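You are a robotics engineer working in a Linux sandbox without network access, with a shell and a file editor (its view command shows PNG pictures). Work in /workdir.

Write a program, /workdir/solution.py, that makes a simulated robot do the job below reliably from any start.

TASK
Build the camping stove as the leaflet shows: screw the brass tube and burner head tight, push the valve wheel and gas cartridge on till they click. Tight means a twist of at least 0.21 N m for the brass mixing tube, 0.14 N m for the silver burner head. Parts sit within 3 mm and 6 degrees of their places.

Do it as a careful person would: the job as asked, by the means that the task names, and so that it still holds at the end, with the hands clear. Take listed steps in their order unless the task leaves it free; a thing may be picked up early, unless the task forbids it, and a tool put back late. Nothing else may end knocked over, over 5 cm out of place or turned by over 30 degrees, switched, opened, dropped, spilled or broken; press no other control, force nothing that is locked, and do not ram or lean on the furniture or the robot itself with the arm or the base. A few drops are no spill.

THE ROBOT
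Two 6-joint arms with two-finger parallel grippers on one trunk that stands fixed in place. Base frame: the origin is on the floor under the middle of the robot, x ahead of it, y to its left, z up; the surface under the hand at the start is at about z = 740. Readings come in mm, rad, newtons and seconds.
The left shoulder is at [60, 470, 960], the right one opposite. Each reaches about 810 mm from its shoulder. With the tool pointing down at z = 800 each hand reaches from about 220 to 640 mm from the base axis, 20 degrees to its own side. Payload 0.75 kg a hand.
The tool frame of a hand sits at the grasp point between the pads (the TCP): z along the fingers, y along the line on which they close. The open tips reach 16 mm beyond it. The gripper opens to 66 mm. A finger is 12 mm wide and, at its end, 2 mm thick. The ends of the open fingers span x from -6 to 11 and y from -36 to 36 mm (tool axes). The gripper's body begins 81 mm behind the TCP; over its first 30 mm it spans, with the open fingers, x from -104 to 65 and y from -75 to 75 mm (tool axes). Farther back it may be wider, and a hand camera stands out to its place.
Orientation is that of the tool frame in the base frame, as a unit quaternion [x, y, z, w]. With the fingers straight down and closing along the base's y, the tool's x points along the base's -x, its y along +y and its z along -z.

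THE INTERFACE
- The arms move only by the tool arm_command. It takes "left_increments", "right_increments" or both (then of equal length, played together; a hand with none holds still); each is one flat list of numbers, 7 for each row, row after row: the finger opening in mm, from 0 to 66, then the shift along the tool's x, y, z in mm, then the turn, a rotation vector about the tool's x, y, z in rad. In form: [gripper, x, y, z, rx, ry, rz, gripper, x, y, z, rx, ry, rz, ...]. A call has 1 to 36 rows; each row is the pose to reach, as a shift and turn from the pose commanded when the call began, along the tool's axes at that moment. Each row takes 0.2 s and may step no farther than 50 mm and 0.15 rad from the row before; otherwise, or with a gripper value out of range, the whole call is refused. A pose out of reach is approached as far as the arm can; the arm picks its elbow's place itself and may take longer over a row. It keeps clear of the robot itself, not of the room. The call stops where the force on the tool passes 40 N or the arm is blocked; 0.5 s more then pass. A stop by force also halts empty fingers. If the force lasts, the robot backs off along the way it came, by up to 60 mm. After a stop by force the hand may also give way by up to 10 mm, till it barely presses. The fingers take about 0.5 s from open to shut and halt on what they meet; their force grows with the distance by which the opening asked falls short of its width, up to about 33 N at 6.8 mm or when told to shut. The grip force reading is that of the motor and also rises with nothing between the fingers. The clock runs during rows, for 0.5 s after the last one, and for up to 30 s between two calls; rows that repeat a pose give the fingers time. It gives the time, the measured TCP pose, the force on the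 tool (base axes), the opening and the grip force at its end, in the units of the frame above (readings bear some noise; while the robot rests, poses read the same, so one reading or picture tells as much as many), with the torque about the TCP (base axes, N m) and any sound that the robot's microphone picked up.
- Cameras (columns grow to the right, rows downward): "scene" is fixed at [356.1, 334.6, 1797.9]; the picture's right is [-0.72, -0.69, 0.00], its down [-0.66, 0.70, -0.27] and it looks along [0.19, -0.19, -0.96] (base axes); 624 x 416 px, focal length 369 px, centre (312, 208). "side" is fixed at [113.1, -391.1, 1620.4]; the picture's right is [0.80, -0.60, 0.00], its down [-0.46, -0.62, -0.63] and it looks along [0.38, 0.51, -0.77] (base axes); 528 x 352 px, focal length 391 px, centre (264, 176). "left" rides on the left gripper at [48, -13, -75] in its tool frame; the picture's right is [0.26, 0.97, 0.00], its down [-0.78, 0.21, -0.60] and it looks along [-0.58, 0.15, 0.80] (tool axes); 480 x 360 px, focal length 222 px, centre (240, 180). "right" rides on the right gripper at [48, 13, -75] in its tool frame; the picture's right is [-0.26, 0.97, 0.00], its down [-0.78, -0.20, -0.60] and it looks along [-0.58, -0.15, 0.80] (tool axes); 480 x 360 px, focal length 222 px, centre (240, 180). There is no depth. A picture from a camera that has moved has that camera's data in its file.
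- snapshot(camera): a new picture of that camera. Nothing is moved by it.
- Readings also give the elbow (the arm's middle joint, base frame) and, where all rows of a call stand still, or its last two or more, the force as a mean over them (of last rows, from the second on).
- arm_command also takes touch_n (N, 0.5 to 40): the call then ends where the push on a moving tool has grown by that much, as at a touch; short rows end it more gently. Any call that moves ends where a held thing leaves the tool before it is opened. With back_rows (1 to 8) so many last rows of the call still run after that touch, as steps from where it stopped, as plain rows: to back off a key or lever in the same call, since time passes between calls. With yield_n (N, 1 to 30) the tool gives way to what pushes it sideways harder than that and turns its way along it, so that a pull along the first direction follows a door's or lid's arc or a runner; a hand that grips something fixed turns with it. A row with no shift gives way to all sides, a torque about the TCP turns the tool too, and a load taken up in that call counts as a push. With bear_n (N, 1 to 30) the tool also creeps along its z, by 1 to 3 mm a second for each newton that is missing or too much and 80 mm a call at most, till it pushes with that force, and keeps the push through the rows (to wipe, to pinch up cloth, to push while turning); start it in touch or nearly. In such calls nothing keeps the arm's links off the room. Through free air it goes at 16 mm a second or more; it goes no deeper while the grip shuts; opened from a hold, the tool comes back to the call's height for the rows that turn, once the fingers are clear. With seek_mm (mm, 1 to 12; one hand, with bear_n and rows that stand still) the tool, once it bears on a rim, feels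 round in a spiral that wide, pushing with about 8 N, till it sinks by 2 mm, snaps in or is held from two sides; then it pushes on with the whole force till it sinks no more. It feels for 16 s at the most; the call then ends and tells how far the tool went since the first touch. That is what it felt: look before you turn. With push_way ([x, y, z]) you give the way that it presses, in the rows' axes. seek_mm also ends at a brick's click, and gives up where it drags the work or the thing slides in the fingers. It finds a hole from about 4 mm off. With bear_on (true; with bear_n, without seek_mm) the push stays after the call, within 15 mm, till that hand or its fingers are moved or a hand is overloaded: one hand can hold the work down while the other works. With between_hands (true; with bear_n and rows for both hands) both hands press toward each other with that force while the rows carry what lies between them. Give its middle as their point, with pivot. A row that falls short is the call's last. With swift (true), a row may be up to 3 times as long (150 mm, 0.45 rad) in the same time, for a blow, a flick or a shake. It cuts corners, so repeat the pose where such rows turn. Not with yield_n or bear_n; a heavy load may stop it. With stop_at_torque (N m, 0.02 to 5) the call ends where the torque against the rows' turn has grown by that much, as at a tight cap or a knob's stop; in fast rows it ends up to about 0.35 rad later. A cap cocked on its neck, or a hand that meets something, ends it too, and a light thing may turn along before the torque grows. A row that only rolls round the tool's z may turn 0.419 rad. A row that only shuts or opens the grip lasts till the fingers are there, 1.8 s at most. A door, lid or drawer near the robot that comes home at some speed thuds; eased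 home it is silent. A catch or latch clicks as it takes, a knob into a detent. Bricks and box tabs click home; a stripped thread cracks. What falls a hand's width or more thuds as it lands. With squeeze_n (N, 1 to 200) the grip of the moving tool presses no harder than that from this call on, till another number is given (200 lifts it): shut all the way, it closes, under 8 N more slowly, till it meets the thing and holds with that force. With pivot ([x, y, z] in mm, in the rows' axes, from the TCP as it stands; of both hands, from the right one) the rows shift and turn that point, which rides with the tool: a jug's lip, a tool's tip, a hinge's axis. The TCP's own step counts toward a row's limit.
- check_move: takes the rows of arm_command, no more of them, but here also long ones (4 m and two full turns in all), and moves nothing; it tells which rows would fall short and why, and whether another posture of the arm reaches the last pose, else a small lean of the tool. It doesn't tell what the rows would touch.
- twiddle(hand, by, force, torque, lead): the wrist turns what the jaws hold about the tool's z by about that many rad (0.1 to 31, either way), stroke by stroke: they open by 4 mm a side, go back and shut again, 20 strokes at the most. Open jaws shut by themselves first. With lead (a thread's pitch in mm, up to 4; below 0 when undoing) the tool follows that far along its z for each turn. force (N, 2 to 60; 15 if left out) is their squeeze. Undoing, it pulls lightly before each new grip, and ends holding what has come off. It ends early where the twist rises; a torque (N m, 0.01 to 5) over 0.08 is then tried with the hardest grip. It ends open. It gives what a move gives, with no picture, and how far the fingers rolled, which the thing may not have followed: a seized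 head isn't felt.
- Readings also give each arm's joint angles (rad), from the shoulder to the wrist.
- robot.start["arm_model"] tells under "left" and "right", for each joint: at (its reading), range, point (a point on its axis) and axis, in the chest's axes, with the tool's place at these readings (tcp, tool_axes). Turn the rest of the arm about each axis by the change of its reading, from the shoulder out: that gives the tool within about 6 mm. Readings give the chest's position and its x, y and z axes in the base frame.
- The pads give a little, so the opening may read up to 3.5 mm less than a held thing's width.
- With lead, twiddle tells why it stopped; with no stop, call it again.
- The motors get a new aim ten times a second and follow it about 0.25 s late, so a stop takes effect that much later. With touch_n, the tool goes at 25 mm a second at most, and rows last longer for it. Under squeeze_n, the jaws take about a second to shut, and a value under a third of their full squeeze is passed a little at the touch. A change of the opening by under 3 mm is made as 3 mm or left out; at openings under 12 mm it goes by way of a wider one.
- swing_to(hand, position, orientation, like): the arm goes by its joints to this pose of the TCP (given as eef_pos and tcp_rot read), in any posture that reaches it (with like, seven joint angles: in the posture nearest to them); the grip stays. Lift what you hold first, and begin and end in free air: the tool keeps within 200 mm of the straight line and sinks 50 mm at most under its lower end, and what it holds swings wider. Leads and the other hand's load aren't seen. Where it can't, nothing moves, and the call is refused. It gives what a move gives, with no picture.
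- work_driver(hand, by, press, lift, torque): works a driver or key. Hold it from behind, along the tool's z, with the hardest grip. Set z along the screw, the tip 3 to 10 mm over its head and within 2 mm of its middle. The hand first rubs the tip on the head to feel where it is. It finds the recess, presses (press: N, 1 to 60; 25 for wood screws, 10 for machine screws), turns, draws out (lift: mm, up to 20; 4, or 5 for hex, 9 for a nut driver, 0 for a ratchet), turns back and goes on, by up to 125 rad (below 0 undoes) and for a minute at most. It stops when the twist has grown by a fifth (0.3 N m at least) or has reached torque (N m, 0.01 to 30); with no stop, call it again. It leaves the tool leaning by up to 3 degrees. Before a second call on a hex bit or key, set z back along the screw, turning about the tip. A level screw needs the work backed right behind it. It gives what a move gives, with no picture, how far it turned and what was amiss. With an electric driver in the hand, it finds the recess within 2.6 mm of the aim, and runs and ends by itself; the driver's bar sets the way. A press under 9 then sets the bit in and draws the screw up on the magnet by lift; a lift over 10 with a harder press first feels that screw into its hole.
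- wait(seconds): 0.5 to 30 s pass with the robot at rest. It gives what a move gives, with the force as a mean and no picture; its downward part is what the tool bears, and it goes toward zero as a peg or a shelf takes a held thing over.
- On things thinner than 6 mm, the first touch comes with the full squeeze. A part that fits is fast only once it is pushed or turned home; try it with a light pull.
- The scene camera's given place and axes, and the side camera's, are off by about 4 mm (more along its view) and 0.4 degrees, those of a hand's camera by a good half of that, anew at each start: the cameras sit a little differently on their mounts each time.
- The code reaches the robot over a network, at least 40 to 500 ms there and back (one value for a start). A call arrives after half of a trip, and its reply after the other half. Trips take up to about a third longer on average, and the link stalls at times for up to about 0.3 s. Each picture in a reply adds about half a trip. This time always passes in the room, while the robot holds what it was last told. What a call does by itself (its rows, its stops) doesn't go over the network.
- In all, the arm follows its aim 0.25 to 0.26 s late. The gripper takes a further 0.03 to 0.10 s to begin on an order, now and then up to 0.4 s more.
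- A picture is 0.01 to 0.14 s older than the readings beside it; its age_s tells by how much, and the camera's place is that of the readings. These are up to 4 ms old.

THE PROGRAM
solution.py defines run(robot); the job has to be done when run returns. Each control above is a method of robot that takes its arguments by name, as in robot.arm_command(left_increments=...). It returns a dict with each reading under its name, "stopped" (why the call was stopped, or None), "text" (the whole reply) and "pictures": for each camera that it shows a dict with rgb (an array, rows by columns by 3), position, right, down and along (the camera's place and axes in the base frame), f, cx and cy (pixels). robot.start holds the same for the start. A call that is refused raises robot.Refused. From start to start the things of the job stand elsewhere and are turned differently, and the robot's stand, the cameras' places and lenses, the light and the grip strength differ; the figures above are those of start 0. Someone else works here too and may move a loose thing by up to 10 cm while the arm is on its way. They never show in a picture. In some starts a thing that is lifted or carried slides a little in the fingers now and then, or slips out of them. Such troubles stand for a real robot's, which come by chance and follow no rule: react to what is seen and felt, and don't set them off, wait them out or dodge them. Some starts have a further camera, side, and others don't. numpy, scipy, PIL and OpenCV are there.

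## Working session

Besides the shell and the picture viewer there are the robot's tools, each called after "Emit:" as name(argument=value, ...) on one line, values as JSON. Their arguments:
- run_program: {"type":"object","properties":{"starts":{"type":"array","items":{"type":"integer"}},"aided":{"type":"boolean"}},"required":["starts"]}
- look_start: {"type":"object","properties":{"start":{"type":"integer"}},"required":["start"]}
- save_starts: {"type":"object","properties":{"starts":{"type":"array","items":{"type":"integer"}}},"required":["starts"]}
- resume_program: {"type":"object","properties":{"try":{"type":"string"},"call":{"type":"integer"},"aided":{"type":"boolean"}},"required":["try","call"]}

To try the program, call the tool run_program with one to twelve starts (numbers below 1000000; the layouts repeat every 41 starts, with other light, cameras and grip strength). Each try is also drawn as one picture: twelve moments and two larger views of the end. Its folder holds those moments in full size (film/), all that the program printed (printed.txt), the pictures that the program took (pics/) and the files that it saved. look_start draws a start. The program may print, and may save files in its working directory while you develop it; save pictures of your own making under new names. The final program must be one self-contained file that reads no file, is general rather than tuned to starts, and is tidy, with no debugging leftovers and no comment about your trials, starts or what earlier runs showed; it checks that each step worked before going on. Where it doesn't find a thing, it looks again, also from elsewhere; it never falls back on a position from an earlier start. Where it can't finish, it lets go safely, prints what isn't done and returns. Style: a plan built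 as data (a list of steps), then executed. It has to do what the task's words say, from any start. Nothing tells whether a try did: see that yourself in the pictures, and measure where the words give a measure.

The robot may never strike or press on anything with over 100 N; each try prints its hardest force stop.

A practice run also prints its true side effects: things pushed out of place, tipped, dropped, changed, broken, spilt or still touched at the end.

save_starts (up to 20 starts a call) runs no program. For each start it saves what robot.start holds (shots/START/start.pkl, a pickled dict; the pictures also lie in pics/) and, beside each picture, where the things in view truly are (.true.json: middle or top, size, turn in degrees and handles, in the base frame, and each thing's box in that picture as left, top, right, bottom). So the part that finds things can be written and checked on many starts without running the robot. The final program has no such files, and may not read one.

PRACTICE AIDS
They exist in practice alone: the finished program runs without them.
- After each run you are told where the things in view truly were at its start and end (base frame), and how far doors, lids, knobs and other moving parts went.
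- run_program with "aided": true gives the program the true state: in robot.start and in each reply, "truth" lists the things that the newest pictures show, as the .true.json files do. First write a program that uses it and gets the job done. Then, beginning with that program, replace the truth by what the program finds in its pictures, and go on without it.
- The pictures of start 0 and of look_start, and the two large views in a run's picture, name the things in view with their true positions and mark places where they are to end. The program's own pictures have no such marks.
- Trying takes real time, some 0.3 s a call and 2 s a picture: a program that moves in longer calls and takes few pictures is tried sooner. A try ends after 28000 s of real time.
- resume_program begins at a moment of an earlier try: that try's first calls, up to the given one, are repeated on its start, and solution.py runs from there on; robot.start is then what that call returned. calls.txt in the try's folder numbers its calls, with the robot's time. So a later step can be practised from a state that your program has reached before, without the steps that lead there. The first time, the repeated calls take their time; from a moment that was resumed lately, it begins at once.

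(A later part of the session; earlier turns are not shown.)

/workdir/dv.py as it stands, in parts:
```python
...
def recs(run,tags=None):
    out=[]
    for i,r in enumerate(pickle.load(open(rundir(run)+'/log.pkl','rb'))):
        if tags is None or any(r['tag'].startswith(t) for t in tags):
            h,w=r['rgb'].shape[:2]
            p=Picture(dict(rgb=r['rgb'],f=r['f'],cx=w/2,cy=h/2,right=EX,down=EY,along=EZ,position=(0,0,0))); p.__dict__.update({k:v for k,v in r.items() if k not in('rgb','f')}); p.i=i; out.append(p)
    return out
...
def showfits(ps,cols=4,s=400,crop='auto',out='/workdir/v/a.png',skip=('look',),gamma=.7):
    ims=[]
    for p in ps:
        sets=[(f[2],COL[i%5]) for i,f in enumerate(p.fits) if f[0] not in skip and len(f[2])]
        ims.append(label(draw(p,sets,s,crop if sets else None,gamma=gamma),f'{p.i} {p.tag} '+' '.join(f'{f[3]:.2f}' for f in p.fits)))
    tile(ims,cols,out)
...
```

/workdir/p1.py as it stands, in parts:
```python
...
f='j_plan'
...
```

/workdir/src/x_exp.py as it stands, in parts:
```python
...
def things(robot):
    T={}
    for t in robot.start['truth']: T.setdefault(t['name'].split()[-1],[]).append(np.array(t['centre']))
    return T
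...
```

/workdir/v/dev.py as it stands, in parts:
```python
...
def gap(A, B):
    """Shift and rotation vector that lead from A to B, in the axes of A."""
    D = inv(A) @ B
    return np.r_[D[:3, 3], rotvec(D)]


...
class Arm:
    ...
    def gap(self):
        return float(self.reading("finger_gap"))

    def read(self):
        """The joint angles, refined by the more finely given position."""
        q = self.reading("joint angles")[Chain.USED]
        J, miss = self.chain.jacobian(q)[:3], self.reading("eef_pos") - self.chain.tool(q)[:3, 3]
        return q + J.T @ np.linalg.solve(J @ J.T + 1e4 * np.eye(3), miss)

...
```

View /workdir/runs/056_start824/film.png

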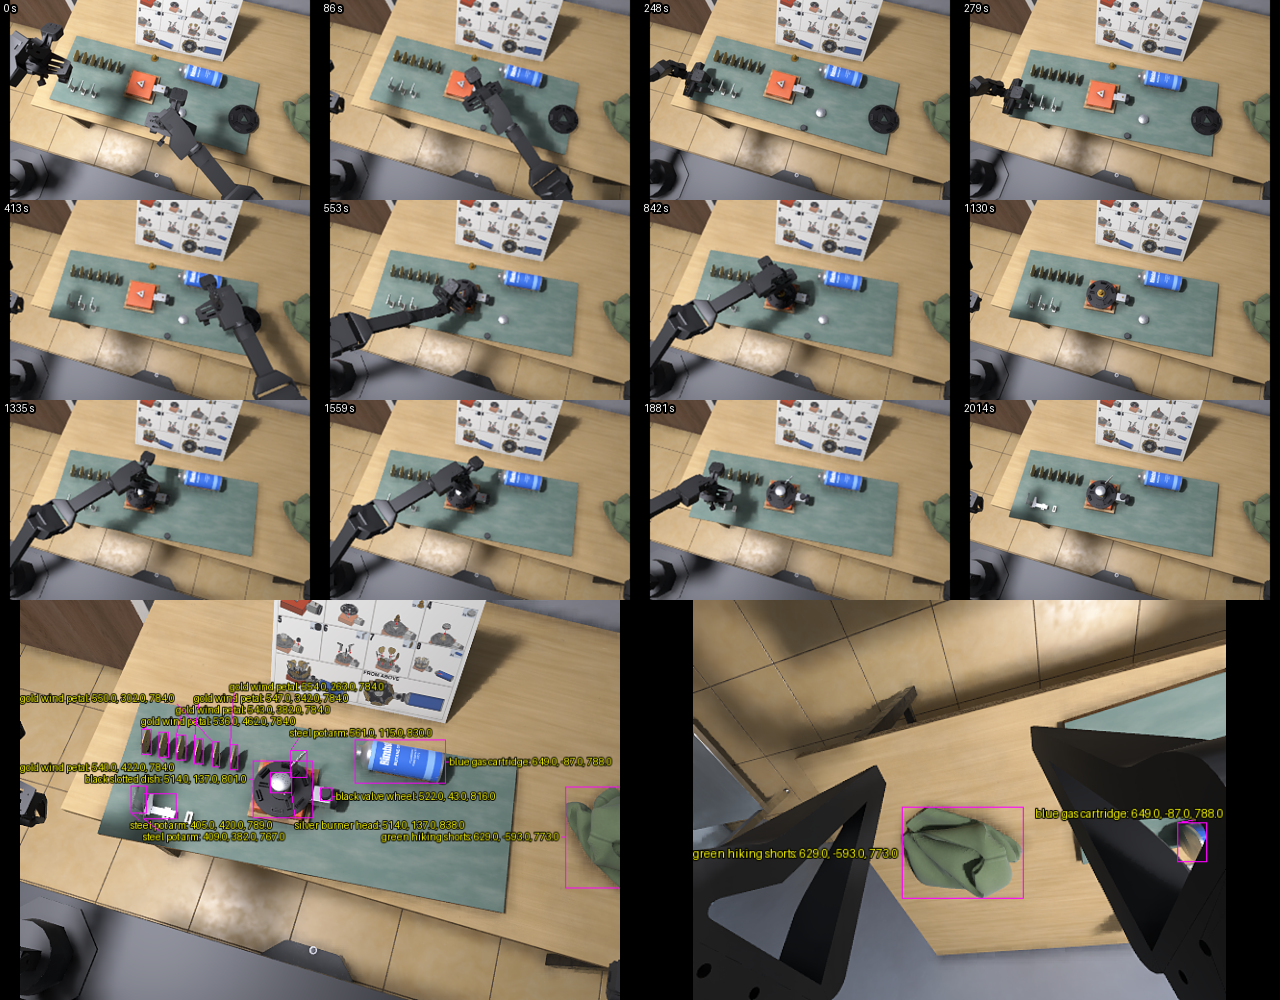

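```bash
cd /workdir && sed -n 260,530p src/i_skill.py
```

```text
    def likeliest(self, thing):
        """Where the seat's axis most likely lies, given the spots at which the part has stood on the rim."""
        spots = lattice((-6, 6), (-6, 6), 0, 0.25)[..., :2]
        play = np.array([1.7 if SORTS[thing.shape].flat else 1.2, 1.2])
        odds = (1 + ((spots / play) ** 2).sum(2)) ** -2
        for at in thing.misses:
            odds *= 1 - 0.65 * np.exp(-(((spots - at) / play) ** 4).sum(2))
        return spots.reshape(-1, 2)[cv2.GaussianBlur(odds, (0, 0), 3.5).argmax()]

    def insert(self, thing, way, seat):
        """Leads the held part into its seat. Where it stands on the rim, the next likeliest spot is tried."""
        arm, flat, drift = way.arm, SORTS[thing.shape].flat, np.zeros(2)
        thing.relabel(inv(way.turn))
        seat.lean = way.lean
        self.hover(arm, self.gate(thing, way, seat), way.q)
        self.check_hold(arm, self.sight(arm, seat))
        self.toward(thing, seat, drift, seat.rim + 10, pace=0.4)
        for n in range(2 if flat else 8):
            aim, stops = self.likeliest(thing), []
            self.toward(thing, seat, aim - drift, seat.rim + 5, pace=0.3)
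            self.check_hold(arm, self.sight(arm, seat), 0.4 if n else 1.2)
            arm.settle(seat.at(aim - drift, seat.rim + 3), thing.rest, slack=(0.6, 0.45, 1.5))
            NOTE("  try", n, aim, drift, gap(seat.T, thing.T)[:3])
            for kind, amount, angle in seat.coaxing:
                if kind == "depth":
                    stops.append(self.toward(thing, seat, aim - drift, seat.rim - amount, angle, pace=0.2, free=False))
                else:
                    stops.append(self.push(thing, seat, amount, seat.lift[2] / 7))
                if stops[-1][2] < seat.inside:
                    # A plate may have gone down beside its socket.
                    if not flat or abs(stops[-1][1]) < 2.7:
                        return
                    break
            thing.misses += [at[:2] for at in stops]
            drift = (drift + 0.4 * (stops[0][:2] - aim).clip(-2, 2)).clip(-2, 2)
            arm.relax()
            self.toward(thing, seat, stops[0][:2] / (1 + flat), seat.rim + 11, pace=0.4, free=False)
            if flat and abs(stops[-1][2] - seat.rim) > 2.5:  # it has moved in the fingers
                break
        raise Trouble(f"the {thing.name} doesn't go into its seat")

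    def hold(self, thing):
        """Sees to it that a hand holds a part where it is."""
        if not thing.holder:
            ways = self.planner.options(thing, thing.T, 0 * LIFT).values()
            if not ways:
                raise Trouble(f"no hand gets at the {thing.name}")
            way = min(ways, key=lambda way: way.cost)
            self.seize(thing, way)
            thing.relabel(inv(way.turn))

    def leave(self, thing, seat):
        """Lets go of a part in its seat, and sees that it stays there; if in doubt, from other sides too."""
        arm = thing.holder
        self.let_go(thing, seat.bearer, SORTS[thing.shape].doubt, seat.T)
        found = [self.seat_fit(arm, self.sight(arm, seat), thing, seat)]
        if found[0] is None or not seat.holds(found[0], 1.5):
            found = self.look_round(arm, {thing: seat})[thing]
        if not self.judge(thing, seat, found):
            raise Trouble(f"the {thing.name} doesn't sit right")

    def seat_fit(self, arm, picture, thing, seat):
        """How far a part is off its seat by a picture, or None; a plate has the play to lean to either side."""
        pivot, flat = shift(z=4), SORTS[thing.shape].flat
        doubt = carried(spread(0.6, 0.4, 1 if flat else 2.5, 1.5, 4, 1.0), inv(pivot))
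        fits = [self.bench.fit(arm, picture, thing, seat.T @ pivot @ turn(EX, lean * DEG) @ inv(pivot), doubt)
                for lean in ((-4.5, 0, 4.5) if flat else (0,))]
        fit = max(fits, key=lambda fit: fit.support)
        TRACE(thing.name, arm, fit)
        NOTE("seated", thing.name, gap(seat.T, arm.camera() @ fit.T) * [1, 1, 1, 57, 57, 57], np.sqrt(np.diag(fit.cov)[[2, 4]]) * [1, 57], fit.support)
        return gap(seat.T, arm.camera() @ fit.T) if fit.support > 0.42 and fit.count > 20 else None

    def look_round(self, arm, seats):
        """Looks at some parts in their seats from above and from two sides; gives what each view tells of each."""
        bench, found = self.bench, {thing: [] for thing in seats}
        point = np.mean([seat.T[:3, 3] for seat in seats.values()], 0) + [0, 0, 30]
        bench.park(bench.other(arm))
        arm.opening = 66.0
        for heading, tilt in ((0.8, 0.2), (0, -0.4), (-0.8, 0.2)):
            if bench.visit(arm, point, heading, tilt, 190):
                picture = self.sight(arm, next(iter(seats.values())))
                for thing, seat in seats.items():
                    found[thing].append(self.seat_fit(arm, picture, thing, seat))
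        return found

    def judge(self, thing, seat, found):
        """Notes where a part is by some views, and tells whether it sits right."""
        seen = [off for off in found if off is not None]
        if not seen:
            thing.lose()
            return False
        off = np.median(seen, 0)
        thing.lay(seat.bearer, spread(0.4, 0.4, 0.4, 1, 1, 0.5), seat.T @ nudge(off))
        NOTE("judged", thing.name, off * [1, 1, 1, 57, 57, 57], len(seen))
        return seat.holds(off, 1 if len(seen) > 1 else 1.5)

    def lay_in(self, thing, seat):
        """Lets a part down to the floor of its seat, and sets it straight there."""
        self.hold(thing)
        if SORTS[thing.shape].flat:
            for depth in (1, 3):
                if self.toward(thing, seat, gap(seat.T, thing.T)[:2] / 3, -depth, pace=0.2, free=False)[2] < 2:
                    break
        else:
            self.push(thing, seat, 5)
        self.leave(thing, seat)

    def screw_on(self, thing, seat, thread, twist, least):
        """Stands a part on its thread and screws it down, if possible to twist, and at least to least (N m)."""
        if thing.holder:
            self.push(thing, seat, 5)
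            self.let_go(thing, seat.bearer, spread(0.3, 0.3, 1, 0.3, 0.3, 0.01), seat.T @ shift(z=thread))
        reached = self.screw(thing, seat, twist)
        NOTE("most", reached)
        if reached < least:
            raise Trouble(f"the {thing.name} has only come to {reached:.2f} N m")
        thing.lay(seat.bearer, FIRM, seat.T)

    def swing(self, arm, axis, tool, start, end, **options):
        """Takes the tool round the z axis of a frame, between two angles from its pose tool."""
        q, path = arm.q, []
        for angle in np.linspace(start, end, int(abs(end - start) / 0.05) + 2)[1:]:
            q = arm.solve(axis @ turn(EZ, angle) @ inv(axis) @ tool, q)
            if q is None:
                break
            path.append(q)
        if path:
            arm.follow(path, **options)

    def twist(self, arm):
        """The twist that the hand puts on an upright part: the torque on its last joint, less the friction."""
        along = arm.chain.tool(arm.q)[:3, 2]
        torques = [arm.reading("moment") @ along]
        while abs(np.mean(torques)) > 0.15 + 0.025 * len(torques) and len(torques) < 6:
            arm.note(self.robot.wait(seconds=0.5))
            torques.append(arm.reading("moment") @ along)
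        return (np.mean(torques) * np.sign(along[2]) - 0.04) / abs(along[2])

    def screw(self, thing, seat, goal):
        """Turns a part on its thread, stroke by stroke, till the twist is goal; gives the most that it was."""
        sort, bench = SORTS[thing.shape], self.bench
        _, way, span = self.planner.stroke(thing)
        if way is None:
            raise Trouble(f"no hand can turn the {thing.name}")
        arm, most, spent = way.arm, 0.0, 0.0
        NOTE("stroke", arm.side, span, "tilt", np.arccos(-way.grasp[2, 2]) / DEG, way.q)
        bench.park(bench.other(arm))
        arm.opening = sort.opening
        self.hover(arm, way.T @ way.grasp @ shift(z=-15), way.q)
        for _ in range(int(45 / span)):
            if not bench.measure(arm, self.sight(arm, seat), thing, spread(0.2, 0.2, 1, 0.3, 0.3, 0.01), least=0.33):
                thing.lose()
                raise Trouble(f"the {thing.name} isn't on its thread")
            height, axis = gap(seat.T, thing.T)[2], pose(thing.T[:3, 3])
            tool = axis @ way.turn @ way.grasp
            arm.glide(tool, pace=0.4)
            arm.settle(tool)
            arm.grip(0)
            angle = twist = 0.0
            while angle < span and most < goal:
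                step = min(1.0 if height > 3 else 0.15 if twist > 0.09 else 0.35, span - angle + 1e-6)
                pressed = shift(z=-3 if height > 1.5 else -1) @ tool
                self.swing(arm, axis, pressed, -angle, -angle - step, pace=0.6, free=False)
                angle, twist = angle + step, self.twist(arm)
                NOTE("   turn", angle, "h", height, "twist", twist, "lag", (arm.aim - arm.q - arm.lag[:, 0])[5] * 1e3, gap(axis @ turn(EZ, -angle) @ inv(axis) @ tool, arm.tool())[:3], arm.reading("wrist_force"))
                spent += step * (twist > 0.12)
                if height < 2.8 or spent > 1.5:
                    most = max(most, twist)
            arm.relax()
            arm.grip(sort.opening)
            if most >= goal or spent > 3:
                break
            self.swing(arm, axis, shift(z=1) @ tool, -angle, 0)
        self.withdraw(arm, sort.opening)
        return most

    def click_on(self, thing, seat):
        """Leaves the wheel on its stem and pushes it home."""
        if thing.holder:
            self.toward(thing, seat, (0, 0), -1, pace=0.2, free=False)
            self.let_go(thing, seat.bearer, FIRM, seat.T)
        if not self.bench.snapped():
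            self.thumb(thing, seat)
        if not self.bench.snapped():
            raise Trouble(f"the {thing.name} doesn't click")
        thing.lay(seat.bearer, FIRM, seat.T)
        self.bed(seat)

    def thumb(self, thing, seat):
        """Pushes on the wheel's top with shut fingers till it snaps.

        The stove gives way till its gas socket rests on the board, and is eased back afterward.
        """
        way = min(self.planner.options(thing, thing.T, 0 * LIFT).values(), key=lambda way: way.cost, default=None)
        if way is None:
            raise Trouble(f"no hand can push the {thing.name}")
        arm, R, hinge = way.arm, (way.T @ way.grasp)[:3, :3], seat.bearer.T @ shift(0, -50, 4)
        tip = np.array([3.2 - np.clip(30 * R[2, 0], -5.7, 5.7), 0, 17])

        def touching(lean, depth):
            top = put(hinge @ turn(EX, lean * DEG) @ inv(hinge) @ thing.T, (0, 0, 16.85 - depth))
            return pose(top - R @ tip, R)

        self.bench.park(self.bench.other(arm))
        arm.opening = SORTS[thing.shape].opening
        self.hover(arm, touching(0, -25), way.q)
        if not self.bench.measure(arm, self.sight(arm, seat), thing, spread(0.5, 0.5, 1.5, 0.5, 0.5, 0.01), least=0.3):
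            thing.lose()
            raise Trouble(f"the {thing.name} isn't on its stem")
        arm.grip(0)
        arm.glide(touching(0, -5), pace=0.4)
        arm.settle(touching(0, -5))
        with suppress(Stopped):
            for lean in (0, 3, 6, 9):
                arm.glide(touching(lean, 2), pace=0.2, free=False)
            q = arm.q
            for force in range(12, 40, 3):
                if not self.bench.snapped():
                    arm.bear(q, rot(EX * 5 * DEG) @ -EZ * force, tip)
                    NOTE("  thumb", force, gap(arm.tool(q), arm.tool())[:3], arm.reading("wrist_force"))
        arm.relax()
        for lean, depth in ((6, -1), (3, -1), (0, -1), (0, -30)):
            arm.glide(touching(lean, depth), pace=0.2 if depth > -5 else 0.5, free=False)

    def bed(self, seat):
        """Sees that the stove has come down level in its nest; if it has stuck, presses on the dish's far side."""
        bench, arm, body = self.bench, self.bench.left, seat.bearer
        bench.park(bench.right)
        arm.opening = 66.0
        bench.visit(arm, np.array([0, 10, 30]), -0.4, 0.2, 200)
        bench.measure(arm, bench.look(arm), body, JOLTED, least=0.4)
        NOTE("bed", gap(np.eye(4), body.T) * [1, 1, 1, 57, 57, 57])
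        if body.T[2, 1] > 1.3 * DEG:
            spot = put(body.T, (0, 46, 53))
            tools = (pinch(spot, -tilt * DEG, arm.bearing(spot)) for tilt in range(0, 41, 10))
            tool = min(tools, key=lambda T: self.planner.strain(arm, arm.solve(shift(z=-10) @ T)))
            arm.opening = 0.0
            self.hover(arm, shift(z=30) @ tool)
            with suppress(Stopped):
                for height in (4, -8, -16):
                    arm.glide(shift(z=height) @ tool, pace=0.3, free=height > 0)
                    NOTE("  press", height, arm.tool()[:3, 3] - tool[:3, 3], arm.reading("wrist_force"))
            arm.relax()
            arm.glide(shift(z=30) @ tool, pace=0.4, free=False)
            raise Trouble("the stove had stuck aslant in its nest")

    def plug_in(self, thing, seat):
        """Pushes the cartridge till it snaps home, and lays it on the board.

        It is held down meanwhile, or it would prise the stove up out of its nest.
        """
        self.hold(thing)
        for force in (8, 11, 14, *range(17, 46, 4)):
            if self.bench.snapped() or gap(seat.T, thing.T)[2] < -10:
                break
            with suppress(Stopped):
                self.push(thing, seat, force, max(3.5, force / 4))
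        if not self.bench.snapped():
            raise Trouble(f"the {thing.name} doesn't click")
        PEEK(self, thing.holder, "snapped")
        for force, down in ((2, 12), (0, 12), (0, 4)):
            self.push(thing, seat, force, down)
        PEEK(self, thing.holder, "eased")
        self.leave(thing, seat)
        if not self.bench.snapped():
            raise Trouble(f"the {thing.name} has come off again")
        if abs(seat.bearer.T[2, 1]) > 1.2 * DEG:
            raise Trouble("the stove has stuck aslant in its nest")
```

```bash
cd /workdir && grep -v "spots\|   turn\|toward\|  pull" runs/056_start824/notes.txt | cut -c1-120 | awk '/STEP head/{f=1} f' | grep -v "l head\|r head" | head -120
```

```text
[1118] STEP head
  - board n1100 sup0.67 z0.2 [-0.18  0.06  0.    0.   -0.   -0.03] #77
  - board n460 sup0.55 z0.1 [ 0.07 -0.11  0.01  0.   -0.    0.01] #78
  r look n232 sup0.77 z1.6 [ 0.5   0.02  0.09  0.1   0.08 -0.01] #79
[1155] direct 3.19 stretch 464.46 tilt 30.0 lean 0.0
  l look n55 sup0.77 z0.4 [-0.14  0.01  0.11  0.01 -0.02 -0.04] #80
[1189] TROUBLE the head isn't where it was
CHECKPOINT head+ call 436
[1189] STEP head
  - board n1100 sup0.67 z0.2 [ 0.01 -0.06 -0.01  0.   -0.    0.  ] #81
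  - board n454 sup0.55 z0.1 [ 0.02  0.02  0.01  0.   -0.    0.01] #82
  r look n234 sup0.76 z1.1 [ 0.22 -0.03  0.19  0.08  0.04 -0.02] #83
[1228] direct 3.15 stretch 464.39 tilt 30.0 lean 0.0
  l look n54 sup0.77 z0.7 [-0.17  0.01  0.   -0.01 -0.06 -0.05] #84
  l look n28 sup0.76 z0.6 [-0.04  0.02  0.13  0.04 -0.03 -0.  ] #85
  l look n29 sup0.75 z0.6 [-0.03 -0.01  0.12  0.06 -0.02  0.  ] #86
[1278] pick left head gap 40.8 off [-0.5   0.82  0.62 -0.35 -0.53  0.09]
[1279] lifted 15.4 40.8
[1279] direct 0.02 stretch 463.37 tilt 30.53 lean 0.0
  l look n53 sup0.60 z1.1 [ 0.38 -0.28 -0.48  0.08  0.03 -0.03] #87
  l body n764 sup0.62 z2.3 [ 0.87 -0.18 -0.25 -0.26  0.15  0.31] #87
  l body n765 sup0.63 z0.7 [ 0.95 -0.39 -0.46 -0.48  0.3   0.22] #87
  l look n41 sup0.70 z0.7 [-0.25  0.17  0.04  0.01  0.01 -0.05] #88
  l body n816 sup0.59 z1.2 [ 0.1  -0.46  0.07 -0.17 -0.   -0.19] #88
  l body n815 sup0.59 z0.3 [ 0.17 -0.55  0.05 -0.27 -0.04 -0.22] #88
[1297]   try 0 [0. 0.] [0. 0.] [ 0.04  0.31 11.66]
[1309]   push 5 0.0 -> [ 1.27 -0.99  6.17 -0.18 -0.13 -0.26] [ 2.3 -0.5  6.3] [-0.35 -0.16 -0.01]
[1314] stroke left 2.88 tilt 0.0 [ 0.64  0.87  0.89 -0.02  1.37  1.5 ]
  l look n221 sup0.47 z1.6 [ 0.12  0.61  0.39 -0.04  0.09  0.08] #89
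  l body n980 sup0.64 z1.5 [-0.33  0.36  0.08  0.1   0.15  0.52] #89
  l body n980 sup0.64 z0.5 [-0.38  0.41  0.08  0.15  0.21  0.54] #89
  l look n179 sup0.44 z1.0 [ 0.01  0.23  0.52 -0.03  0.    0.  ] #90
  l body n877 sup0.66 z2.0 [-0.67  0.44 -0.23  0.16 -0.06 -0.59] #90
  l body n877 sup0.66 z0.6 [-0.66  0.5  -0.24  0.22 -0.06 -0.6 ] #90
  l look n177 sup0.40 z1.3 [ 0.35  0.33  0.54 -0.03  0.03  0.05] #91
  l body n871 sup0.66 z1.3 [ 0.36 -0.23 -0.11  0.08 -0.16 -0.01] #91
  l body n873 sup0.66 z0.3 [ 0.41 -0.21 -0.11  0.1  -0.23 -0.01] #91
  l look n176 sup0.40 z1.8 [ 0.63  0.35  0.65 -0.06  0.06  0.04] #92
  l body n860 sup0.65 z1.0 [ 0.22 -0.24  0.13  0.12 -0.07  0.02] #92
  l body n860 sup0.65 z0.2 [ 0.24 -0.2   0.15  0.17 -0.09  0.02] #92
  l look n175 sup0.42 z1.6 [ 0.46  0.25  0.7  -0.02  0.03  0.05] #93
  l body n878 sup0.66 z0.7 [-0.06  0.3   0.01  0.08 -0.05 -0.03] #93
  l body n878 sup0.66 z0.2 [-0.05  0.34  0.01  0.13 -0.06 -0.02] #93
  l look n175 sup0.39 z1.5 [ 0.33  0.36  0.62 -0.01  0.07  0.04] #94
  l body n864 sup0.64 z0.7 [-0.17  0.16  0.11  0.07 -0.06 -0.02] #94
  l body n864 sup0.64 z0.2 [-0.15  0.19  0.13  0.1  -0.09 -0.02] #94
  l look n176 sup0.42 z1.4 [ 0.42  0.23  0.58 -0.02  0.03  0.06] #95
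  l body n892 sup0.63 z0.9 [ 0.32 -0.06 -0.21  0.09 -0.02  0.1 ] #95
  l body n892 sup0.63 z0.2 [ 0.33 -0.03 -0.22  0.13 -0.03  0.11] #95
[1597] most 0.47
CHECKPOINT wheel call 591
[1597] STEP wheel
  - board n1100 sup0.67 z0.2 [ 0.24 -0.07 -0.01 -0.   -0.01 -0.  ] #96
  - board n455 sup0.55 z0.1 [ 0.16 -0.16  0.    0.   -0.   -0.03] #97
  r look n252 sup0.80 z0.7 [ 0.01 -0.12  0.    0.04 -0.05  0.05] #98
  r wheel n119 sup0.52 z0.2 [ 0.24 -0.19  0.    0.02 -0.01  0.  ] #98
  r wheel n97 sup0.57 z0.6 [-0.72 -0.4   1.26 -0.25  2.87  0.  ] #98
  r wheel n119 sup0.52 z0.2 [ 0.24 -0.19  0.    0.02 -0.01  0.  ] #98
[1634] direct 1.25 stretch 562.37 tilt 20.0 lean 0.0
  l look n132 sup0.41 z2.5 [ 0.66 -0.8  -1.04  0.02  0.04 -0.17] #99
  l wheel n114 sup0.61 z7.5 [-5.74  4.75 -0.56 -0.06 -0.05  0.  ] #99
  l look n119 sup0.40 z1.9 [ 0.51 -0.61 -0.71  0.08  0.01 -0.11] #100
  l wheel n106 sup0.60 z0.8 [-0.26  0.28 -0.21 -0.04  0.04  0.  ] #100
  l look n84 sup0.43 z1.2 [-0.06 -0.12 -0.06  0.13 -0.01 -0.02] #101
  l wheel n105 sup0.60 z0.5 [ 0.17  0.1   0.12  0.1  -0.04 -0.  ] #101
[1678] pick left wheel gap 24.0 off [-0.31  0.12  0.03  0.36  0.49 -0.22]
[1680] lifted 22.02 24.0
[1680] direct 0.39 stretch 564.32 tilt 19.51 lean 0.0
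  l look n70 sup0.53 z1.7 [ 0.4  -0.27 -0.48  0.09  0.07  0.01] #102
  l body n533 sup0.64 z2.2 [-0.25  0.66  0.23 -0.23  0.04  0.58] #102
  l body n537 sup0.65 z0.8 [-0.42  0.46  0.24 -0.67  0.58  0.37] #102
  l wheel n92 sup0.72 z1.2 [ 0.11  0.32 -0.03  0.09  0.27 -0.01] #102
  l look n57 sup0.53 z1.2 [ 0.24 -0.28 -0.26  0.02  0.02  0.  ] #103
  l body n548 sup0.63 z2.0 [-0.24  0.06  0.33 -0.21  0.31 -0.14] #103
  l body n549 sup0.63 z0.7 [-0.47  0.    0.43 -0.3   0.62 -0.14] #103
  l wheel n93 sup0.66 z0.5 [-0.09  0.06  0.26 -0.53 -0.29 -0.  ] #103
  l wheel n93 sup0.66 z0.4 [-0.11  0.07  0.29 -0.57 -0.33 -0.  ] #103
[1692]   try 0 [0. 0.] [0. 0.] [-0.33  0.32 13.5 ]
  l look n62 sup0.56 z0.8 [ 0.05 -0.12 -0.2   0.01  0.04  0.03] #104
  l body n627 sup0.58 z1.7 [-0.44 -0.09  0.1  -0.2   0.22  0.07] #104
  l body n630 sup0.58 z0.6 [-0.74 -0.2   0.27 -0.28  0.49  0.13] #104
  l wheel n116 sup0.59 z1.1 [ 0.23 -0.36  0.04  0.19  0.3  -0.  ] #104
[1721]   thumb 12 [ 0.38 -1.78  3.8 ] [ 5.  -6.2 12.4]
[1723]   thumb 15 [ 0.73 -1.54  4.21] [  8.3 -10.2  16.1]
[1725]   thumb 18 [ 1.4  -1.46  3.76] [-5.3  2.4 16.5]
[1727]   thumb 21 [ 1.7  -1.3   3.76] [ 3.6 -5.7 19.7]
  !! call 641 arm_command t=1728.3 ['heard: snap']
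[1728]   thumb 24 [ 2.07 -1.37  5.19] [ 16.  -18.8  25.1]
  l look n197 sup0.52 z1.1 [ 0.05 -0.31 -0.3  -0.07 -0.08 -0.01] #105
  l body n1407 sup0.61 z2.0 [ 0.11  0.82  2.88  3.45 -0.16  0.13] #105
[1743] bed [-0.94 11.19  3.07  3.38  0.31 -0.05]
[1749]   press 4 [-0.57  0.61  3.67] [-2.3  1.   4.3]
[1750]   press -8 [ 1.93 -1.24 -2.57] [ 2.9 -2.6 13.5]
[1752]   press -16 [ 3.4  -1.82 -3.69] [-0.5  0.5 18.7]
[1756] TROUBLE the stove had stuck aslant in its nest
CHECKPOINT wheel+ call 654
[1756] STEP wheel
  l look n206 sup0.51 z1.1 [-0.1  -0.29 -0.28 -0.06 -0.08 -0.  ] #106
  l body n1471 sup0.61 z2.1 [ 0.11 -0.9  -3.02 -3.47  0.09 -0.01] #106
[1758] bed [-0.86 10.47  0.   -0.07  0.4  -0.04]
CHECKPOINT potarm1 call 656
[1758] STEP pot arm 1
[1758] direct 0.36 stretch 539.81 tilt 20.0 lean 0.0
  l look n366 sup0.33 z1.5 [ 0.35 -0.51 -0.18  0.07  0.12 -0.01] #107
  l look n305 sup0.32 z2.5 [ 0.46 -0.84  0.11  0.02  0.3   0.03] #108
[1775] pick left pot arm 1 gap 2.1 off [-2.14  6.6   1.83 -1.03 -0.19  0.31]
[1779] lifted 68.32 1.8
  l look n196 sup0.68 z3.2 [ 1.91  0.53 -1.95  0.04 -0.22 -0.21] #109
  r look n240 sup0.76 z2.2 [-0.36 -1.56 -0.05  0.27 -0.01  0.01] #110
  r shown n139 sup0.74 z2.3 [ 7.98 -1.41 -3.54  0.18  1.3  -0.04] #110
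[1790]   shown 2 [ 7.75 -0.07 -3.41 -0.02  1.3  -0.01]
[1798] direct 0.01 stretch 529.21 tilt 21.49 lean 0.0
  l look n114 sup0.57 z0.7 [ 0.05 -0.04 -0.02  0.04 -0.04  0.06] #111
  l body n501 sup0.62 z1.7 [-0.27  0.17  0.02  0.03  0.29 -0.3 ] #111
  l body n503 sup0.62 z0.8 [-0.74  0.1   0.48 -0.07  0.63 -0.23] #111
  l dish n321 sup0.64 z0.5 [-0.05  0.08 -0.14 -0.14 -0.07  0.14] #111
  l pot arm 1 n58 sup0.70 z3.7 [-1.21  1.58  0.05  0.68  0.03 -0.25] #111
  l look n76 sup0.40 z0.4 [-0.06 -0.06 -0.08 -0.   -0.    0.03] #112
  l body n554 sup0.62 z1.5 [-0.24  0.08  0.17  0.08  0.28  0.09] #112
  l body n554 sup0.62 z0.5 [-0.39  0.14  0.23  0.15  0.44  0.09] #112
```

```bash
cd /workdir && export OMP_NUM_THREADS=1 && cat > t63.py <<'E'
exec(open('dv.py').read())
for p in recs(sys.argv[1]):
    if p.side and int(sys.argv[2])<=p.i<=int(sys.argv[3]):
        l=[f for f in p.fits if f[0]=='look']
        print(p.i,p.side[0],p.tag,round(p.t),'look',[(len(f[2]),round(f[3],2)) for f in l],'body',gap(np.eye(4),p.things['body'])*[1,1,1,57,57,57],'err',p.error[8:11],p.error[:3]*1e3)
E
python t63.py 056_start824 8 112 | cut -c1-200
```

```text
8 r  137 look [(1251, np.float64(0.7))] body [0. 0. 0. 0. 0. 0.] err [ 8.64 -0.43  1.21] [ 9.65  6.94 -3.05]
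9 r  147 look [(996, np.float64(0.66))] body [0. 0. 0. 0. 0. 0.] err [ 8.8  -0.53  1.02] [ 9.82  7.09 -0.36]
10 l  177 look [(1609, np.float64(0.65))] body [0. 0. 0. 0. 0. 0.] err [ 3.76 -0.42 -0.09] [-6.09  6.38  0.86]
11 l  183 look [(1622, np.float64(0.71))] body [0. 0. 0. 0. 0. 0.] err [ 6.66 -2.38 -1.84] [-7.09  5.71  5.76]
12 l  193 look [(997, np.float64(0.72))] body [0. 0. 0. 0. 0. 0.] err [ 7.51 -2.16 -2.11] [-4.66  1.23  7.22]
13 l  198 look [(1262, np.float64(0.63))] body [0. 0. 0. 0. 0. 0.] err [ 6.58 -4.07 -2.8 ] [-8.91  0.81  6.08]
14 l  207 look [(1281, np.float64(0.71))] body [0. 0. 0. 0. 0. 0.] err [ 6.9  -4.43 -3.44] [-8.92 -1.48  5.87]
15 l  225 look [(890, np.float64(0.73))] body [0. 0. 0. 0. 0. 0.] err [ 6.74 -4.42 -3.32] [-8.97 -1.08  5.79]
16 l  230 look [(967, np.float64(0.71))] body [0. 0. 0. 0. 0. 0.] err [ 6.56 -5.28 -4.67] [-10.5   -2.43   3.  ]
17 l  237 look [(275, np.float64(0.71))] body [0. 0. 0. 0. 0. 0.] err [ 6.88 -5.01 -3.42] [-9.64 -4.92  3.83]
18 l  241 look [(244, np.float64(0.7))] body [0. 0. 0. 0. 0. 0.] err [ 7.15 -4.44 -2.93] [-8.49 -5.27  6.61]
37 l  312 look [(78, np.float64(0.78))] body [0. 0. 0. 0. 0. 0.] err [ 4.83  2.47 -2.87] [-13.97  -3.76   4.95]
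40 r  350 look [(254, np.float64(0.77))] body [0. 0. 0. 0. 0. 0.] err [10.06 -1.62  0.51] [13.56  7.59  4.2 ]
43 r  394 look [(265, np.float64(0.78))] body [0. 0. 0. 0. 0. 0.] err [10.8  -2.22 -0.6 ] [13.4  5.6  3.4]
46 r dish 446 look [(43, np.float64(0.82))] body [0. 0. 0. 0. 0. 0.] err [12.3  -3.29 -0.91] [16.04  4.86 -0.22]
47 r dish 463 look [(49, np.float64(0.88))] body [0. 0. 0. 0. 0. 0.] err [12.63 -3.5  -0.65] [16.68  4.28 -3.08]
48 r dish 466 look [(47, np.float64(0.89))] body [0. 0. 0. 0. 0. 0.] err [12.58 -3.52 -0.69] [16.63  4.09 -3.68]
49 r dish 468 look [(47, np.float64(0.88))] body [0. 0. 0. 0. 0. 0.] err [12.54 -3.54 -0.72] [16.58  3.97 -3.95]
50 r dish 479 look [(31, np.float64(0.81))] body [0. 0. 0. 0. 0. 0.] err [12.54 -3.54 -0.72] [16.58  3.97 -3.95]
51 l dish 510 look [(40, np.float64(0.75))] body [0. 0. 0. 0. 0. 0.] err [ 4.83  2.47 -2.87] [-13.97  -3.76   4.95]
52 l dish 514 look [(33, np.float64(0.71))] body [0. 0. 0. 0. 0. 0.] err [ 4.83  2.47 -2.87] [-13.97  -3.76   4.95]
53 l dish 517 look [(29, np.float64(0.6))] body [0. 0. 0. 0. 0. 0.] err [ 4.83  2.47 -2.87] [-13.97  -3.76   4.95]
54 l dish 538 look [(9, np.float64(0.85))] body [0. 0. 0. 0. 0. 0.] err [ 4.83  2.47 -2.87] [-13.97  -3.76   4.95]
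55 l dish 547 look [(19, np.float64(0.55))] body [ 0.95  1.43 -1.13  0.34  0.04  0.86] err [ 4.83  2.47 -2.87] [-13.97  -3.76   4.95]
56 l dish 566 look [(18, np.float64(0.58))] body [ 1.1   1.66 -0.94  0.29  0.07  0.84] err [ 4.83  2.47 -2.87] [-13.97  -3.76   4.95]
57 l dish 588 look [(15, np.float64(0.73))] body [ 1.31  1.85 -0.98  0.3   0.1   0.83] err [ 4.83  2.47 -2.87] [-13.97  -3.76   4.95]
58 l dish 611 look [(17, np.float64(0.64))] body [ 1.56  5.22  0.97  0.9   0.64 -0.14] err [ 4.83  2.47 -2.87] [-13.97  -3.76   4.95]
59 l dish 634 look [(99, np.float64(0.5))] body [ 0.1   7.47  0.53 -0.05  0.27  0.2 ] err [ 4.83  2.47 -2.87] [-13.97  -3.76   4.95]
62 l tube 658 look [(48, np.float64(0.74))] body [ 0.1   7.47  0.53 -0.05  0.27  0.2 ] err [ 4.98  2.84 -2.73] [-13.33  -2.7    4.45]
63 l tube 664 look [(23, np.float64(0.74))] body [ 0.1   7.47  0.53 -0.05  0.27  0.2 ] err [ 4.98  2.84 -2.73] [-13.33  -2.7    4.45]
64 l tube 667 look [(16, np.float64(0.87))] body [ 0.1   7.47  0.53 -0.05  0.27  0.2 ] err [ 4.98  2.84 -2.73] [-13.33  -2.7    4.45]
65 l tube 670 look [(15, np.float64(0.88))] body [ 0.1   7.47  0.53 -0.05  0.27  0.2 ] err [ 4.98  2.84 -2.73] [-13.33  -2.7    4.45]
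66 l tube 684 look [(78, np.float64(0.72))] body [ 0.2   7.64 -0.39  0.05  0.28  0.17] err [ 5.14  3.52 -2.86] [-12.3   -3.07   4.48]
67 l tube 690 look [(63, np.float64(0.77))] body [ 0.11  7.7  -0.17  0.01  0.23  0.19] err [ 5.14  3.39 -3.02] [-12.41  -3.2    4.26]
68 l tube 732 look [(154, np.float64(0.43))] body [-0.24  8.61 -0.29  0.05  0.25  0.31] err [ 5.14  3.39 -3.02] [-12.41  -3.2    4.26]
69 l tube 769 look [(142, np.float64(0.43))] body [-1.23  9.5  -0.14  0.17  0.08 -0.07] err [ 5.14  3.39 -3.02] [-12.41  -3.2    4.26]
70 l tube 802 look [(139, np.float64(0.45))] body [-0.98 10.09 -0.1   0.28  0.06 -0.08] err [ 5.14  3.39 -3.02] [-12.41  -3.2    4.26]
71 l tube 836 look [(135, np.float64(0.45))] body [-0.99  9.79 -0.17  0.32  0.06 -0.19] err [ 5.14  3.39 -3.02] [-12.41  -3.2    4.26]
72 l tube 869 look [(140, np.float64(0.45))] body [-1.    9.41 -0.21  0.35  0.05 -0.38] err [ 5.14  3.39 -3.02] [-12.41  -3.2    4.26]
73 l tube 904 look [(142, np.float64(0.44))] body [-1.28 10.24 -0.15  0.35  0.03 -0.16] err [ 5.14  3.39 -3.02] [-12.41  -3.2    4.26]
74 l tube 946 look [(144, np.float64(0.43))] body [-1.    9.99 -0.    0.32 -0.03 -0.16] err [ 5.14  3.39 -3.02] [-12.41  -3.2    4.26]
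75 l tube 995 look [(134, np.float64(0.47))] body [-1.14 10.21 -0.18  0.3   0.01 -0.26] err [ 5.14  3.39 -3.02] [-12.41  -3.2    4.26]
76 l tube 1055 look [(137, np.float64(0.42))] body [-0.79  9.65 -0.09  0.31  0.04 -0.79] err [ 5.14  3.39 -3.02] [-12.41  -3.2    4.26]
79 r head 1155 look [(232, np.float64(0.77))] body [-0.79  9.65 -0.09  0.31  0.04 -0.79] err [12.42 -3.79 -0.9 ] [16.8   3.71 -4.27]
80 l head 1189 look [(55, np.float64(0.77))] body [-0.79  9.65 -0.09  0.31  0.04 -0.79] err [ 5.07  3.33 -2.89] [-12.4   -2.93   4.05]
83 r head 1228 look [(234, np.float64(0.76))] body [-0.79  9.65 -0.09  0.31  0.04 -0.79] err [12.38 -3.91 -0.95] [16.89  3.59 -4.26]
84 l head 1262 look [(54, np.float64(0.77))] body [-0.79  9.65 -0.09  0.31  0.04 -0.79] err [ 5.02  3.38 -2.68] [-12.21  -2.39   3.72]
85 l head 1265 look [(28, np.float64(0.76))] body [-0.79  9.65 -0.09  0.31  0.04 -0.79] err [ 5.02  3.38 -2.68] [-12.21  -2.39   3.72]
86 l head 1267 look [(29, np.float64(0.75))] body [-0.79  9.65 -0.09  0.31  0.04 -0.79] err [ 5.02  3.38 -2.68] [-12.21  -2.39   3.72]
87 l head 1286 look [(53, np.float64(0.6))] body [ 0.08  9.46 -0.34  0.06  0.19 -0.48] err [ 5.25  3.61 -3.25] [-12.2   -3.23   4.82]
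88 l head 1291 look [(41, np.float64(0.7))] body [ 0.18  9.   -0.27 -0.12  0.19 -0.67] err [ 5.09  3.43 -3.1 ] [-12.41  -3.02   4.43]
89 l head 1324 look [(221, np.float64(0.47))] body [-0.15  9.36 -0.19 -0.02  0.33 -0.15] err [ 5.09  3.43 -3.1 ] [-12.41  -3.02   4.43]
90 l head 1360 look [(179, np.float64(0.44))] body [-0.82  9.81 -0.42  0.15  0.28 -0.74] err [ 5.09  3.43 -3.1 ] [-12.41  -3.02   4.43]
91 l head 1397 look [(177, np.float64(0.4))] body [-0.46  9.58 -0.53  0.23  0.11 -0.75] err [ 5.09  3.43 -3.1 ] [-12.41  -3.02   4.43]
92 l head 1434 look [(176, np.float64(0.4))] body [-0.24  9.34 -0.4   0.35  0.05 -0.73] err [ 5.09  3.43 -3.1 ] [-12.41  -3.02   4.43]
93 l head 1467 look [(175, np.float64(0.42))] body [-0.3   9.64 -0.39  0.43 -0.   -0.75] err [ 5.09  3.43 -3.1 ] [-12.41  -3.02   4.43]
94 l head 1500 look [(175, np.float64(0.39))] body [-0.47  9.8  -0.27  0.5  -0.06 -0.77] err [ 5.09  3.43 -3.1 ] [-12.41  -3.02   4.43]
95 l head 1542 look [(176, np.float64(0.42))] body [-0.16  9.73 -0.48  0.59 -0.08 -0.67] err [ 5.09  3.43 -3.1 ] [-12.41  -3.02   4.43]
98 r wheel 1634 look [(252, np.float64(0.8))] body [-0.16  9.73 -0.48  0.59 -0.08 -0.67] err [12.39 -3.96 -0.89] [16.96  3.46 -3.97]
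99 l wheel 1666 look [(132, np.float64(0.41))] body [-0.16  9.73 -0.48  0.59 -0.08 -0.67] err [ 5.09  3.43 -3.1 ] [-12.41  -3.02   4.43]
100 l wheel 1668 look [(119, np.float64(0.4))] body [-0.16  9.73 -0.48  0.59 -0.08 -0.67] err [ 5.09  3.43 -3.1 ] [-12.41  -3.02   4.43]
101 l wheel 1671 look [(84, np.float64(0.43))] body [-0.16  9.73 -0.48  0.59 -0.08 -0.67] err [ 5.09  3.43 -3.1 ] [-12.41  -3.02   4.43]
102 l wheel 1684 look [(70, np.float64(0.53))] body [-0.4  10.39 -0.24  0.36 -0.05 -0.1 ] err [ 4.91  3.9  -3.02] [-12.44  -3.03   4.09]
103 l wheel 1690 look [(57, np.float64(0.53))] body [-0.64 10.45  0.09  0.15  0.26 -0.23] err [ 4.89  4.18 -2.85] [-12.29  -3.14   4.27]
104 l wheel 1705 look [(62, np.float64(0.56))] body [-1.08 10.37  0.19 -0.05  0.48 -0.16] err [ 4.79  4.26 -2.8 ] [-12.33  -2.94   4.03]
105 l wheel 1743 look [(197, np.float64(0.52))] body [-1.08 10.37  0.19 -0.05  0.48 -0.16] err [ 4.83  4.33 -2.94] [-12.3   -4.1    4.78]
106 l wheel 1758 look [(206, np.float64(0.51))] body [-0.94 11.19  3.07  3.38  0.31 -0.05] err [ 4.78  4.31 -3.06] [-12.39  -4.96   5.28]
107 l pot arm 1 1767 look [(366, np.float64(0.33))] body [-0.86 10.47  0.   -0.07  0.4  -0.04] err [ 4.78  4.31 -3.06] [-12.39  -4.96   5.28]
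108 l pot arm 1 1770 look [(305, np.float64(0.32))] body [-0.86 10.47  0.   -0.07  0.4  -0.04] err [ 4.78  4.31 -3.06] [-12.39  -4.96   5.28]
109 l pot arm 1 1784 look [(196, np.float64(0.68))] body [-0.86 10.47  0.   -0.07  0.4  -0.04] err [ 6.91  5.06 -5.64] [ -9.41 -17.16  13.91]
110 r pot arm 1 1790 look [(238, np.float64(0.76))] body [-0.86 10.47  0.   -0.07  0.4  -0.04] err [12.55 -4.23 -1.63] [17.33  7.46 -7.87]
111 l pot arm 1 1804 look [(114, np.float64(0.57))] body [-1.13 10.64  0.02 -0.03  0.69 -0.34] err [ 6.94  5.04 -5.63] [ -9.39 -17.16  13.75]
112 l pot arm 1 1809 look [(77, np.float64(0.4))] body [-1.36 10.73  0.19  0.05  0.96 -0.25] err [ 6.94  5.04 -5.63] [ -9.39 -17.16  13.75]
```

```bash
cd /workdir && export OMP_NUM_THREADS=1 && cat src/b_vis.py | sed -n 60,169p && python - <<'E'
exec(open('dv.py').read())
ps=[p for p in recs('056_start824') if p.i in (37,62,66,68,99,107)]
showfits(ps,cols=3,s=480,crop=None,skip=())
E
grep -n "#3[5-9]$" runs/056_start824/notes.txt
```

```text
        change = np.sqrt(((profile[:, 2:] - profile[:, :-2]) ** 2).mean(2))
        a, b, c = change[:, :-2], change[:, 1:-1], change[:, 2:]
        peak = (b > a) & (b >= c)
        where = offsets[2:-2] + 0.25 * (c - a) / np.maximum(2 * b - a - c, 1e-6) * peak
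        strength = b ** 2 / (b ** 2 + self.faint(profile[:, 2:-2].mean(2)) ** 2)
        nearby = cv2.dilate(b, np.ones((1, 11), np.uint8))
        return where, strength * peak * (b / np.maximum(nearby, 1e-6))


class Fit:
    """Fits a shape to the edges in a picture.

    The shape's pose in the camera is T @ nudge(x), where x is expected near zero with the
    covariance prior. screens lists what may hide it, as (shape, pose in the camera, margin).
    """

    def __init__(self, picture, shape, T, prior, screens=()):
        self.picture, self.shape, self.start, self.screens = picture, shape, T, screens
        self.prior = self.cov = prior
        self.stiffness = np.linalg.inv(prior)
        self.x = np.zeros(6)
        self.support, self.count = 0.0, 0

    @property
    def T(self):
        return self.start @ nudge(self.x)

    @property
    def surprise(self):
        """How many standard deviations the result lies from what was expected."""
        return np.sqrt(self.x @ self.stiffness @ self.x)

    @property
    def merit(self):
        return self.support * (self.count > 20) - 0.005 * self.surprise

    def visible(self):
        """The edge points in view, with their tangents."""
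        picture, T = self.picture, self.T
        eye = inv(T)[:3, 3]
        points, tangents = self.shape.outline(eye)
        local = put(T, points)
        pixels = picture.project(local)
        keep = (local[:, 2] > 25) & (pixels > 4).all(1) & (pixels < picture.size - 5).all(1)
        keep &= np.abs((tangents @ T[:3, :3].T * local).sum(1)) < 0.97 * np.linalg.norm(local, axis=1)
        # Far edges are thinned to about one point in two pixels.
        density = np.minimum(1, self.shape.step * picture.f / local[keep, 2] / 2)
        keep[keep] = np.diff(np.floor(np.r_[0, np.cumsum(density)])) > 0
        keep[keep] = ~self.shape.hides(eye, points[keep])
        for other, S, margin in self.screens:
            back = inv(S)
            keep[keep] = ~other.hides(back[:3, 3], put(back, local[keep]), margin)
        self.count = int(keep.sum())
        return points[keep], tangents[keep]

    def linear(self, points, tangents):
        """The points' pixels, the normals of their edges, and how the pixels move with x."""
        project, T = self.picture.project, self.T
        pixels = project(put(T, points))
        along = project(put(T, points + 0.01 * tangents)) - pixels
        normals = along[:, ::-1] * [1, -1] / np.maximum(np.linalg.norm(along, axis=1)[:, None], 1e-9)
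        slopes = [project(put(self.start @ nudge(self.x + d), points)) - pixels for d in 1e-5 * np.eye(6)]
        return pixels, normals, np.stack(slopes, -1) / 1e-5

    def search(self, tries=600, blurs=(10, 6, 3, 1.5)):
        """Random search over the prior, from coarse to fine, for the most edge evidence."""
        rng = np.random.default_rng(1)
        scatter = self.prior
        for blur in blurs:
            pixels, normals, slopes = self.linear(*self.visible())
            if self.count < 8:
                break
            if np.median(np.einsum("nij,jk,nik->n", slopes, self.prior, slopes)) < (0.7 * blur) ** 2:
                continue
            pick = rng.permutation(len(pixels))[:300]
            origin = self.x
            for _ in range(4):
                trial = rng.multivariate_normal(self.x, scatter, tries, method="eigh")
                trial[0] = self.x
                at = pixels[pick, :, None] + slopes[pick] @ (trial - origin).T
                score = self.picture.evidence(at, normals[pick], blur).sum(0) * blur / 2
                score -= 0.02 * np.einsum("ni,ij,nj->n", trial, self.stiffness, trial)
                best = trial[np.argsort(-score)[:tries // 16]]
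                self.x = best[0]
                away = best - self.x
                scatter = 0.8 * away.T @ away / len(best) + 0.2 * scatter
            scatter = scatter + 0.01 * self.prior
        return self

    def refine(self, widths=(2, 1.4, 1, 0.7, 0.7)):
        """Robust least squares on the nearest edges, in ever narrower bands."""
        for n, width in enumerate(widths):
            if n % 2 == 0:
                seen = self.visible()
            if self.count < 8:
                self.x, self.cov, self.support = np.zeros(6), self.prior, 0.0
                break
            pixels, normals, slopes = self.linear(*seen)
            where, strength = self.picture.edges_across(pixels, normals, np.ceil(2.5 * width + 1))
            J, step = np.einsum("ni,nij->nj", normals, slopes), np.zeros(6)
            for _ in range(4):
                like = (strength * np.exp(-0.5 * ((where - (J @ step)[:, None]) / width) ** 2)) ** 2
                total = like.sum(1) + 1e-9
                share = total / (total + 0.1)
                weight = share * 0.3 / width ** 2
                self.cov = np.linalg.inv(self.stiffness + J.T @ (weight[:, None] * J))
                step = self.cov @ (J.T @ (weight * (like * where).sum(1) / total) - self.stiffness @ self.x)
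            self.x = self.x + step
            self.support = share.mean()
        return self
55:  - board n1101 sup0.71 z0.1 [ 0.05 -0.05 -0.04  0.   -0.   -0.01] #35
56:  - board n454 sup0.57 z1.0 [ 3.41  6.37  3.06  0.03 -0.1  -0.25] #36
61:  l look n78 sup0.78 z3.8 [ 9.33 -0.87 -3.48 -0.07  0.21  0.06] #37
62:  l tube n180 sup0.69 z0.7 [-0.17 -0.23 -0.15  0.02 -0.06  0.  ] #37
63:  l tube n178 sup0.70 z0.6 [ 1.31 -0.78 -1.29  0.06 -1.34  0.  ] #37
64:  l tube n214 sup0.67 z9.7 [ 8.76 10.63 -0.07 -0.02 -0.03  0.  ] #37
65:  - board n1100 sup0.71 z0.1 [ 0.02 -0.01 -0.03 -0.   -0.   -0.  ] #38
66:  - board n457 sup0.58 z0.0 [-0.01 -0.02  0.01  0.   -0.   -0.01] #39
```

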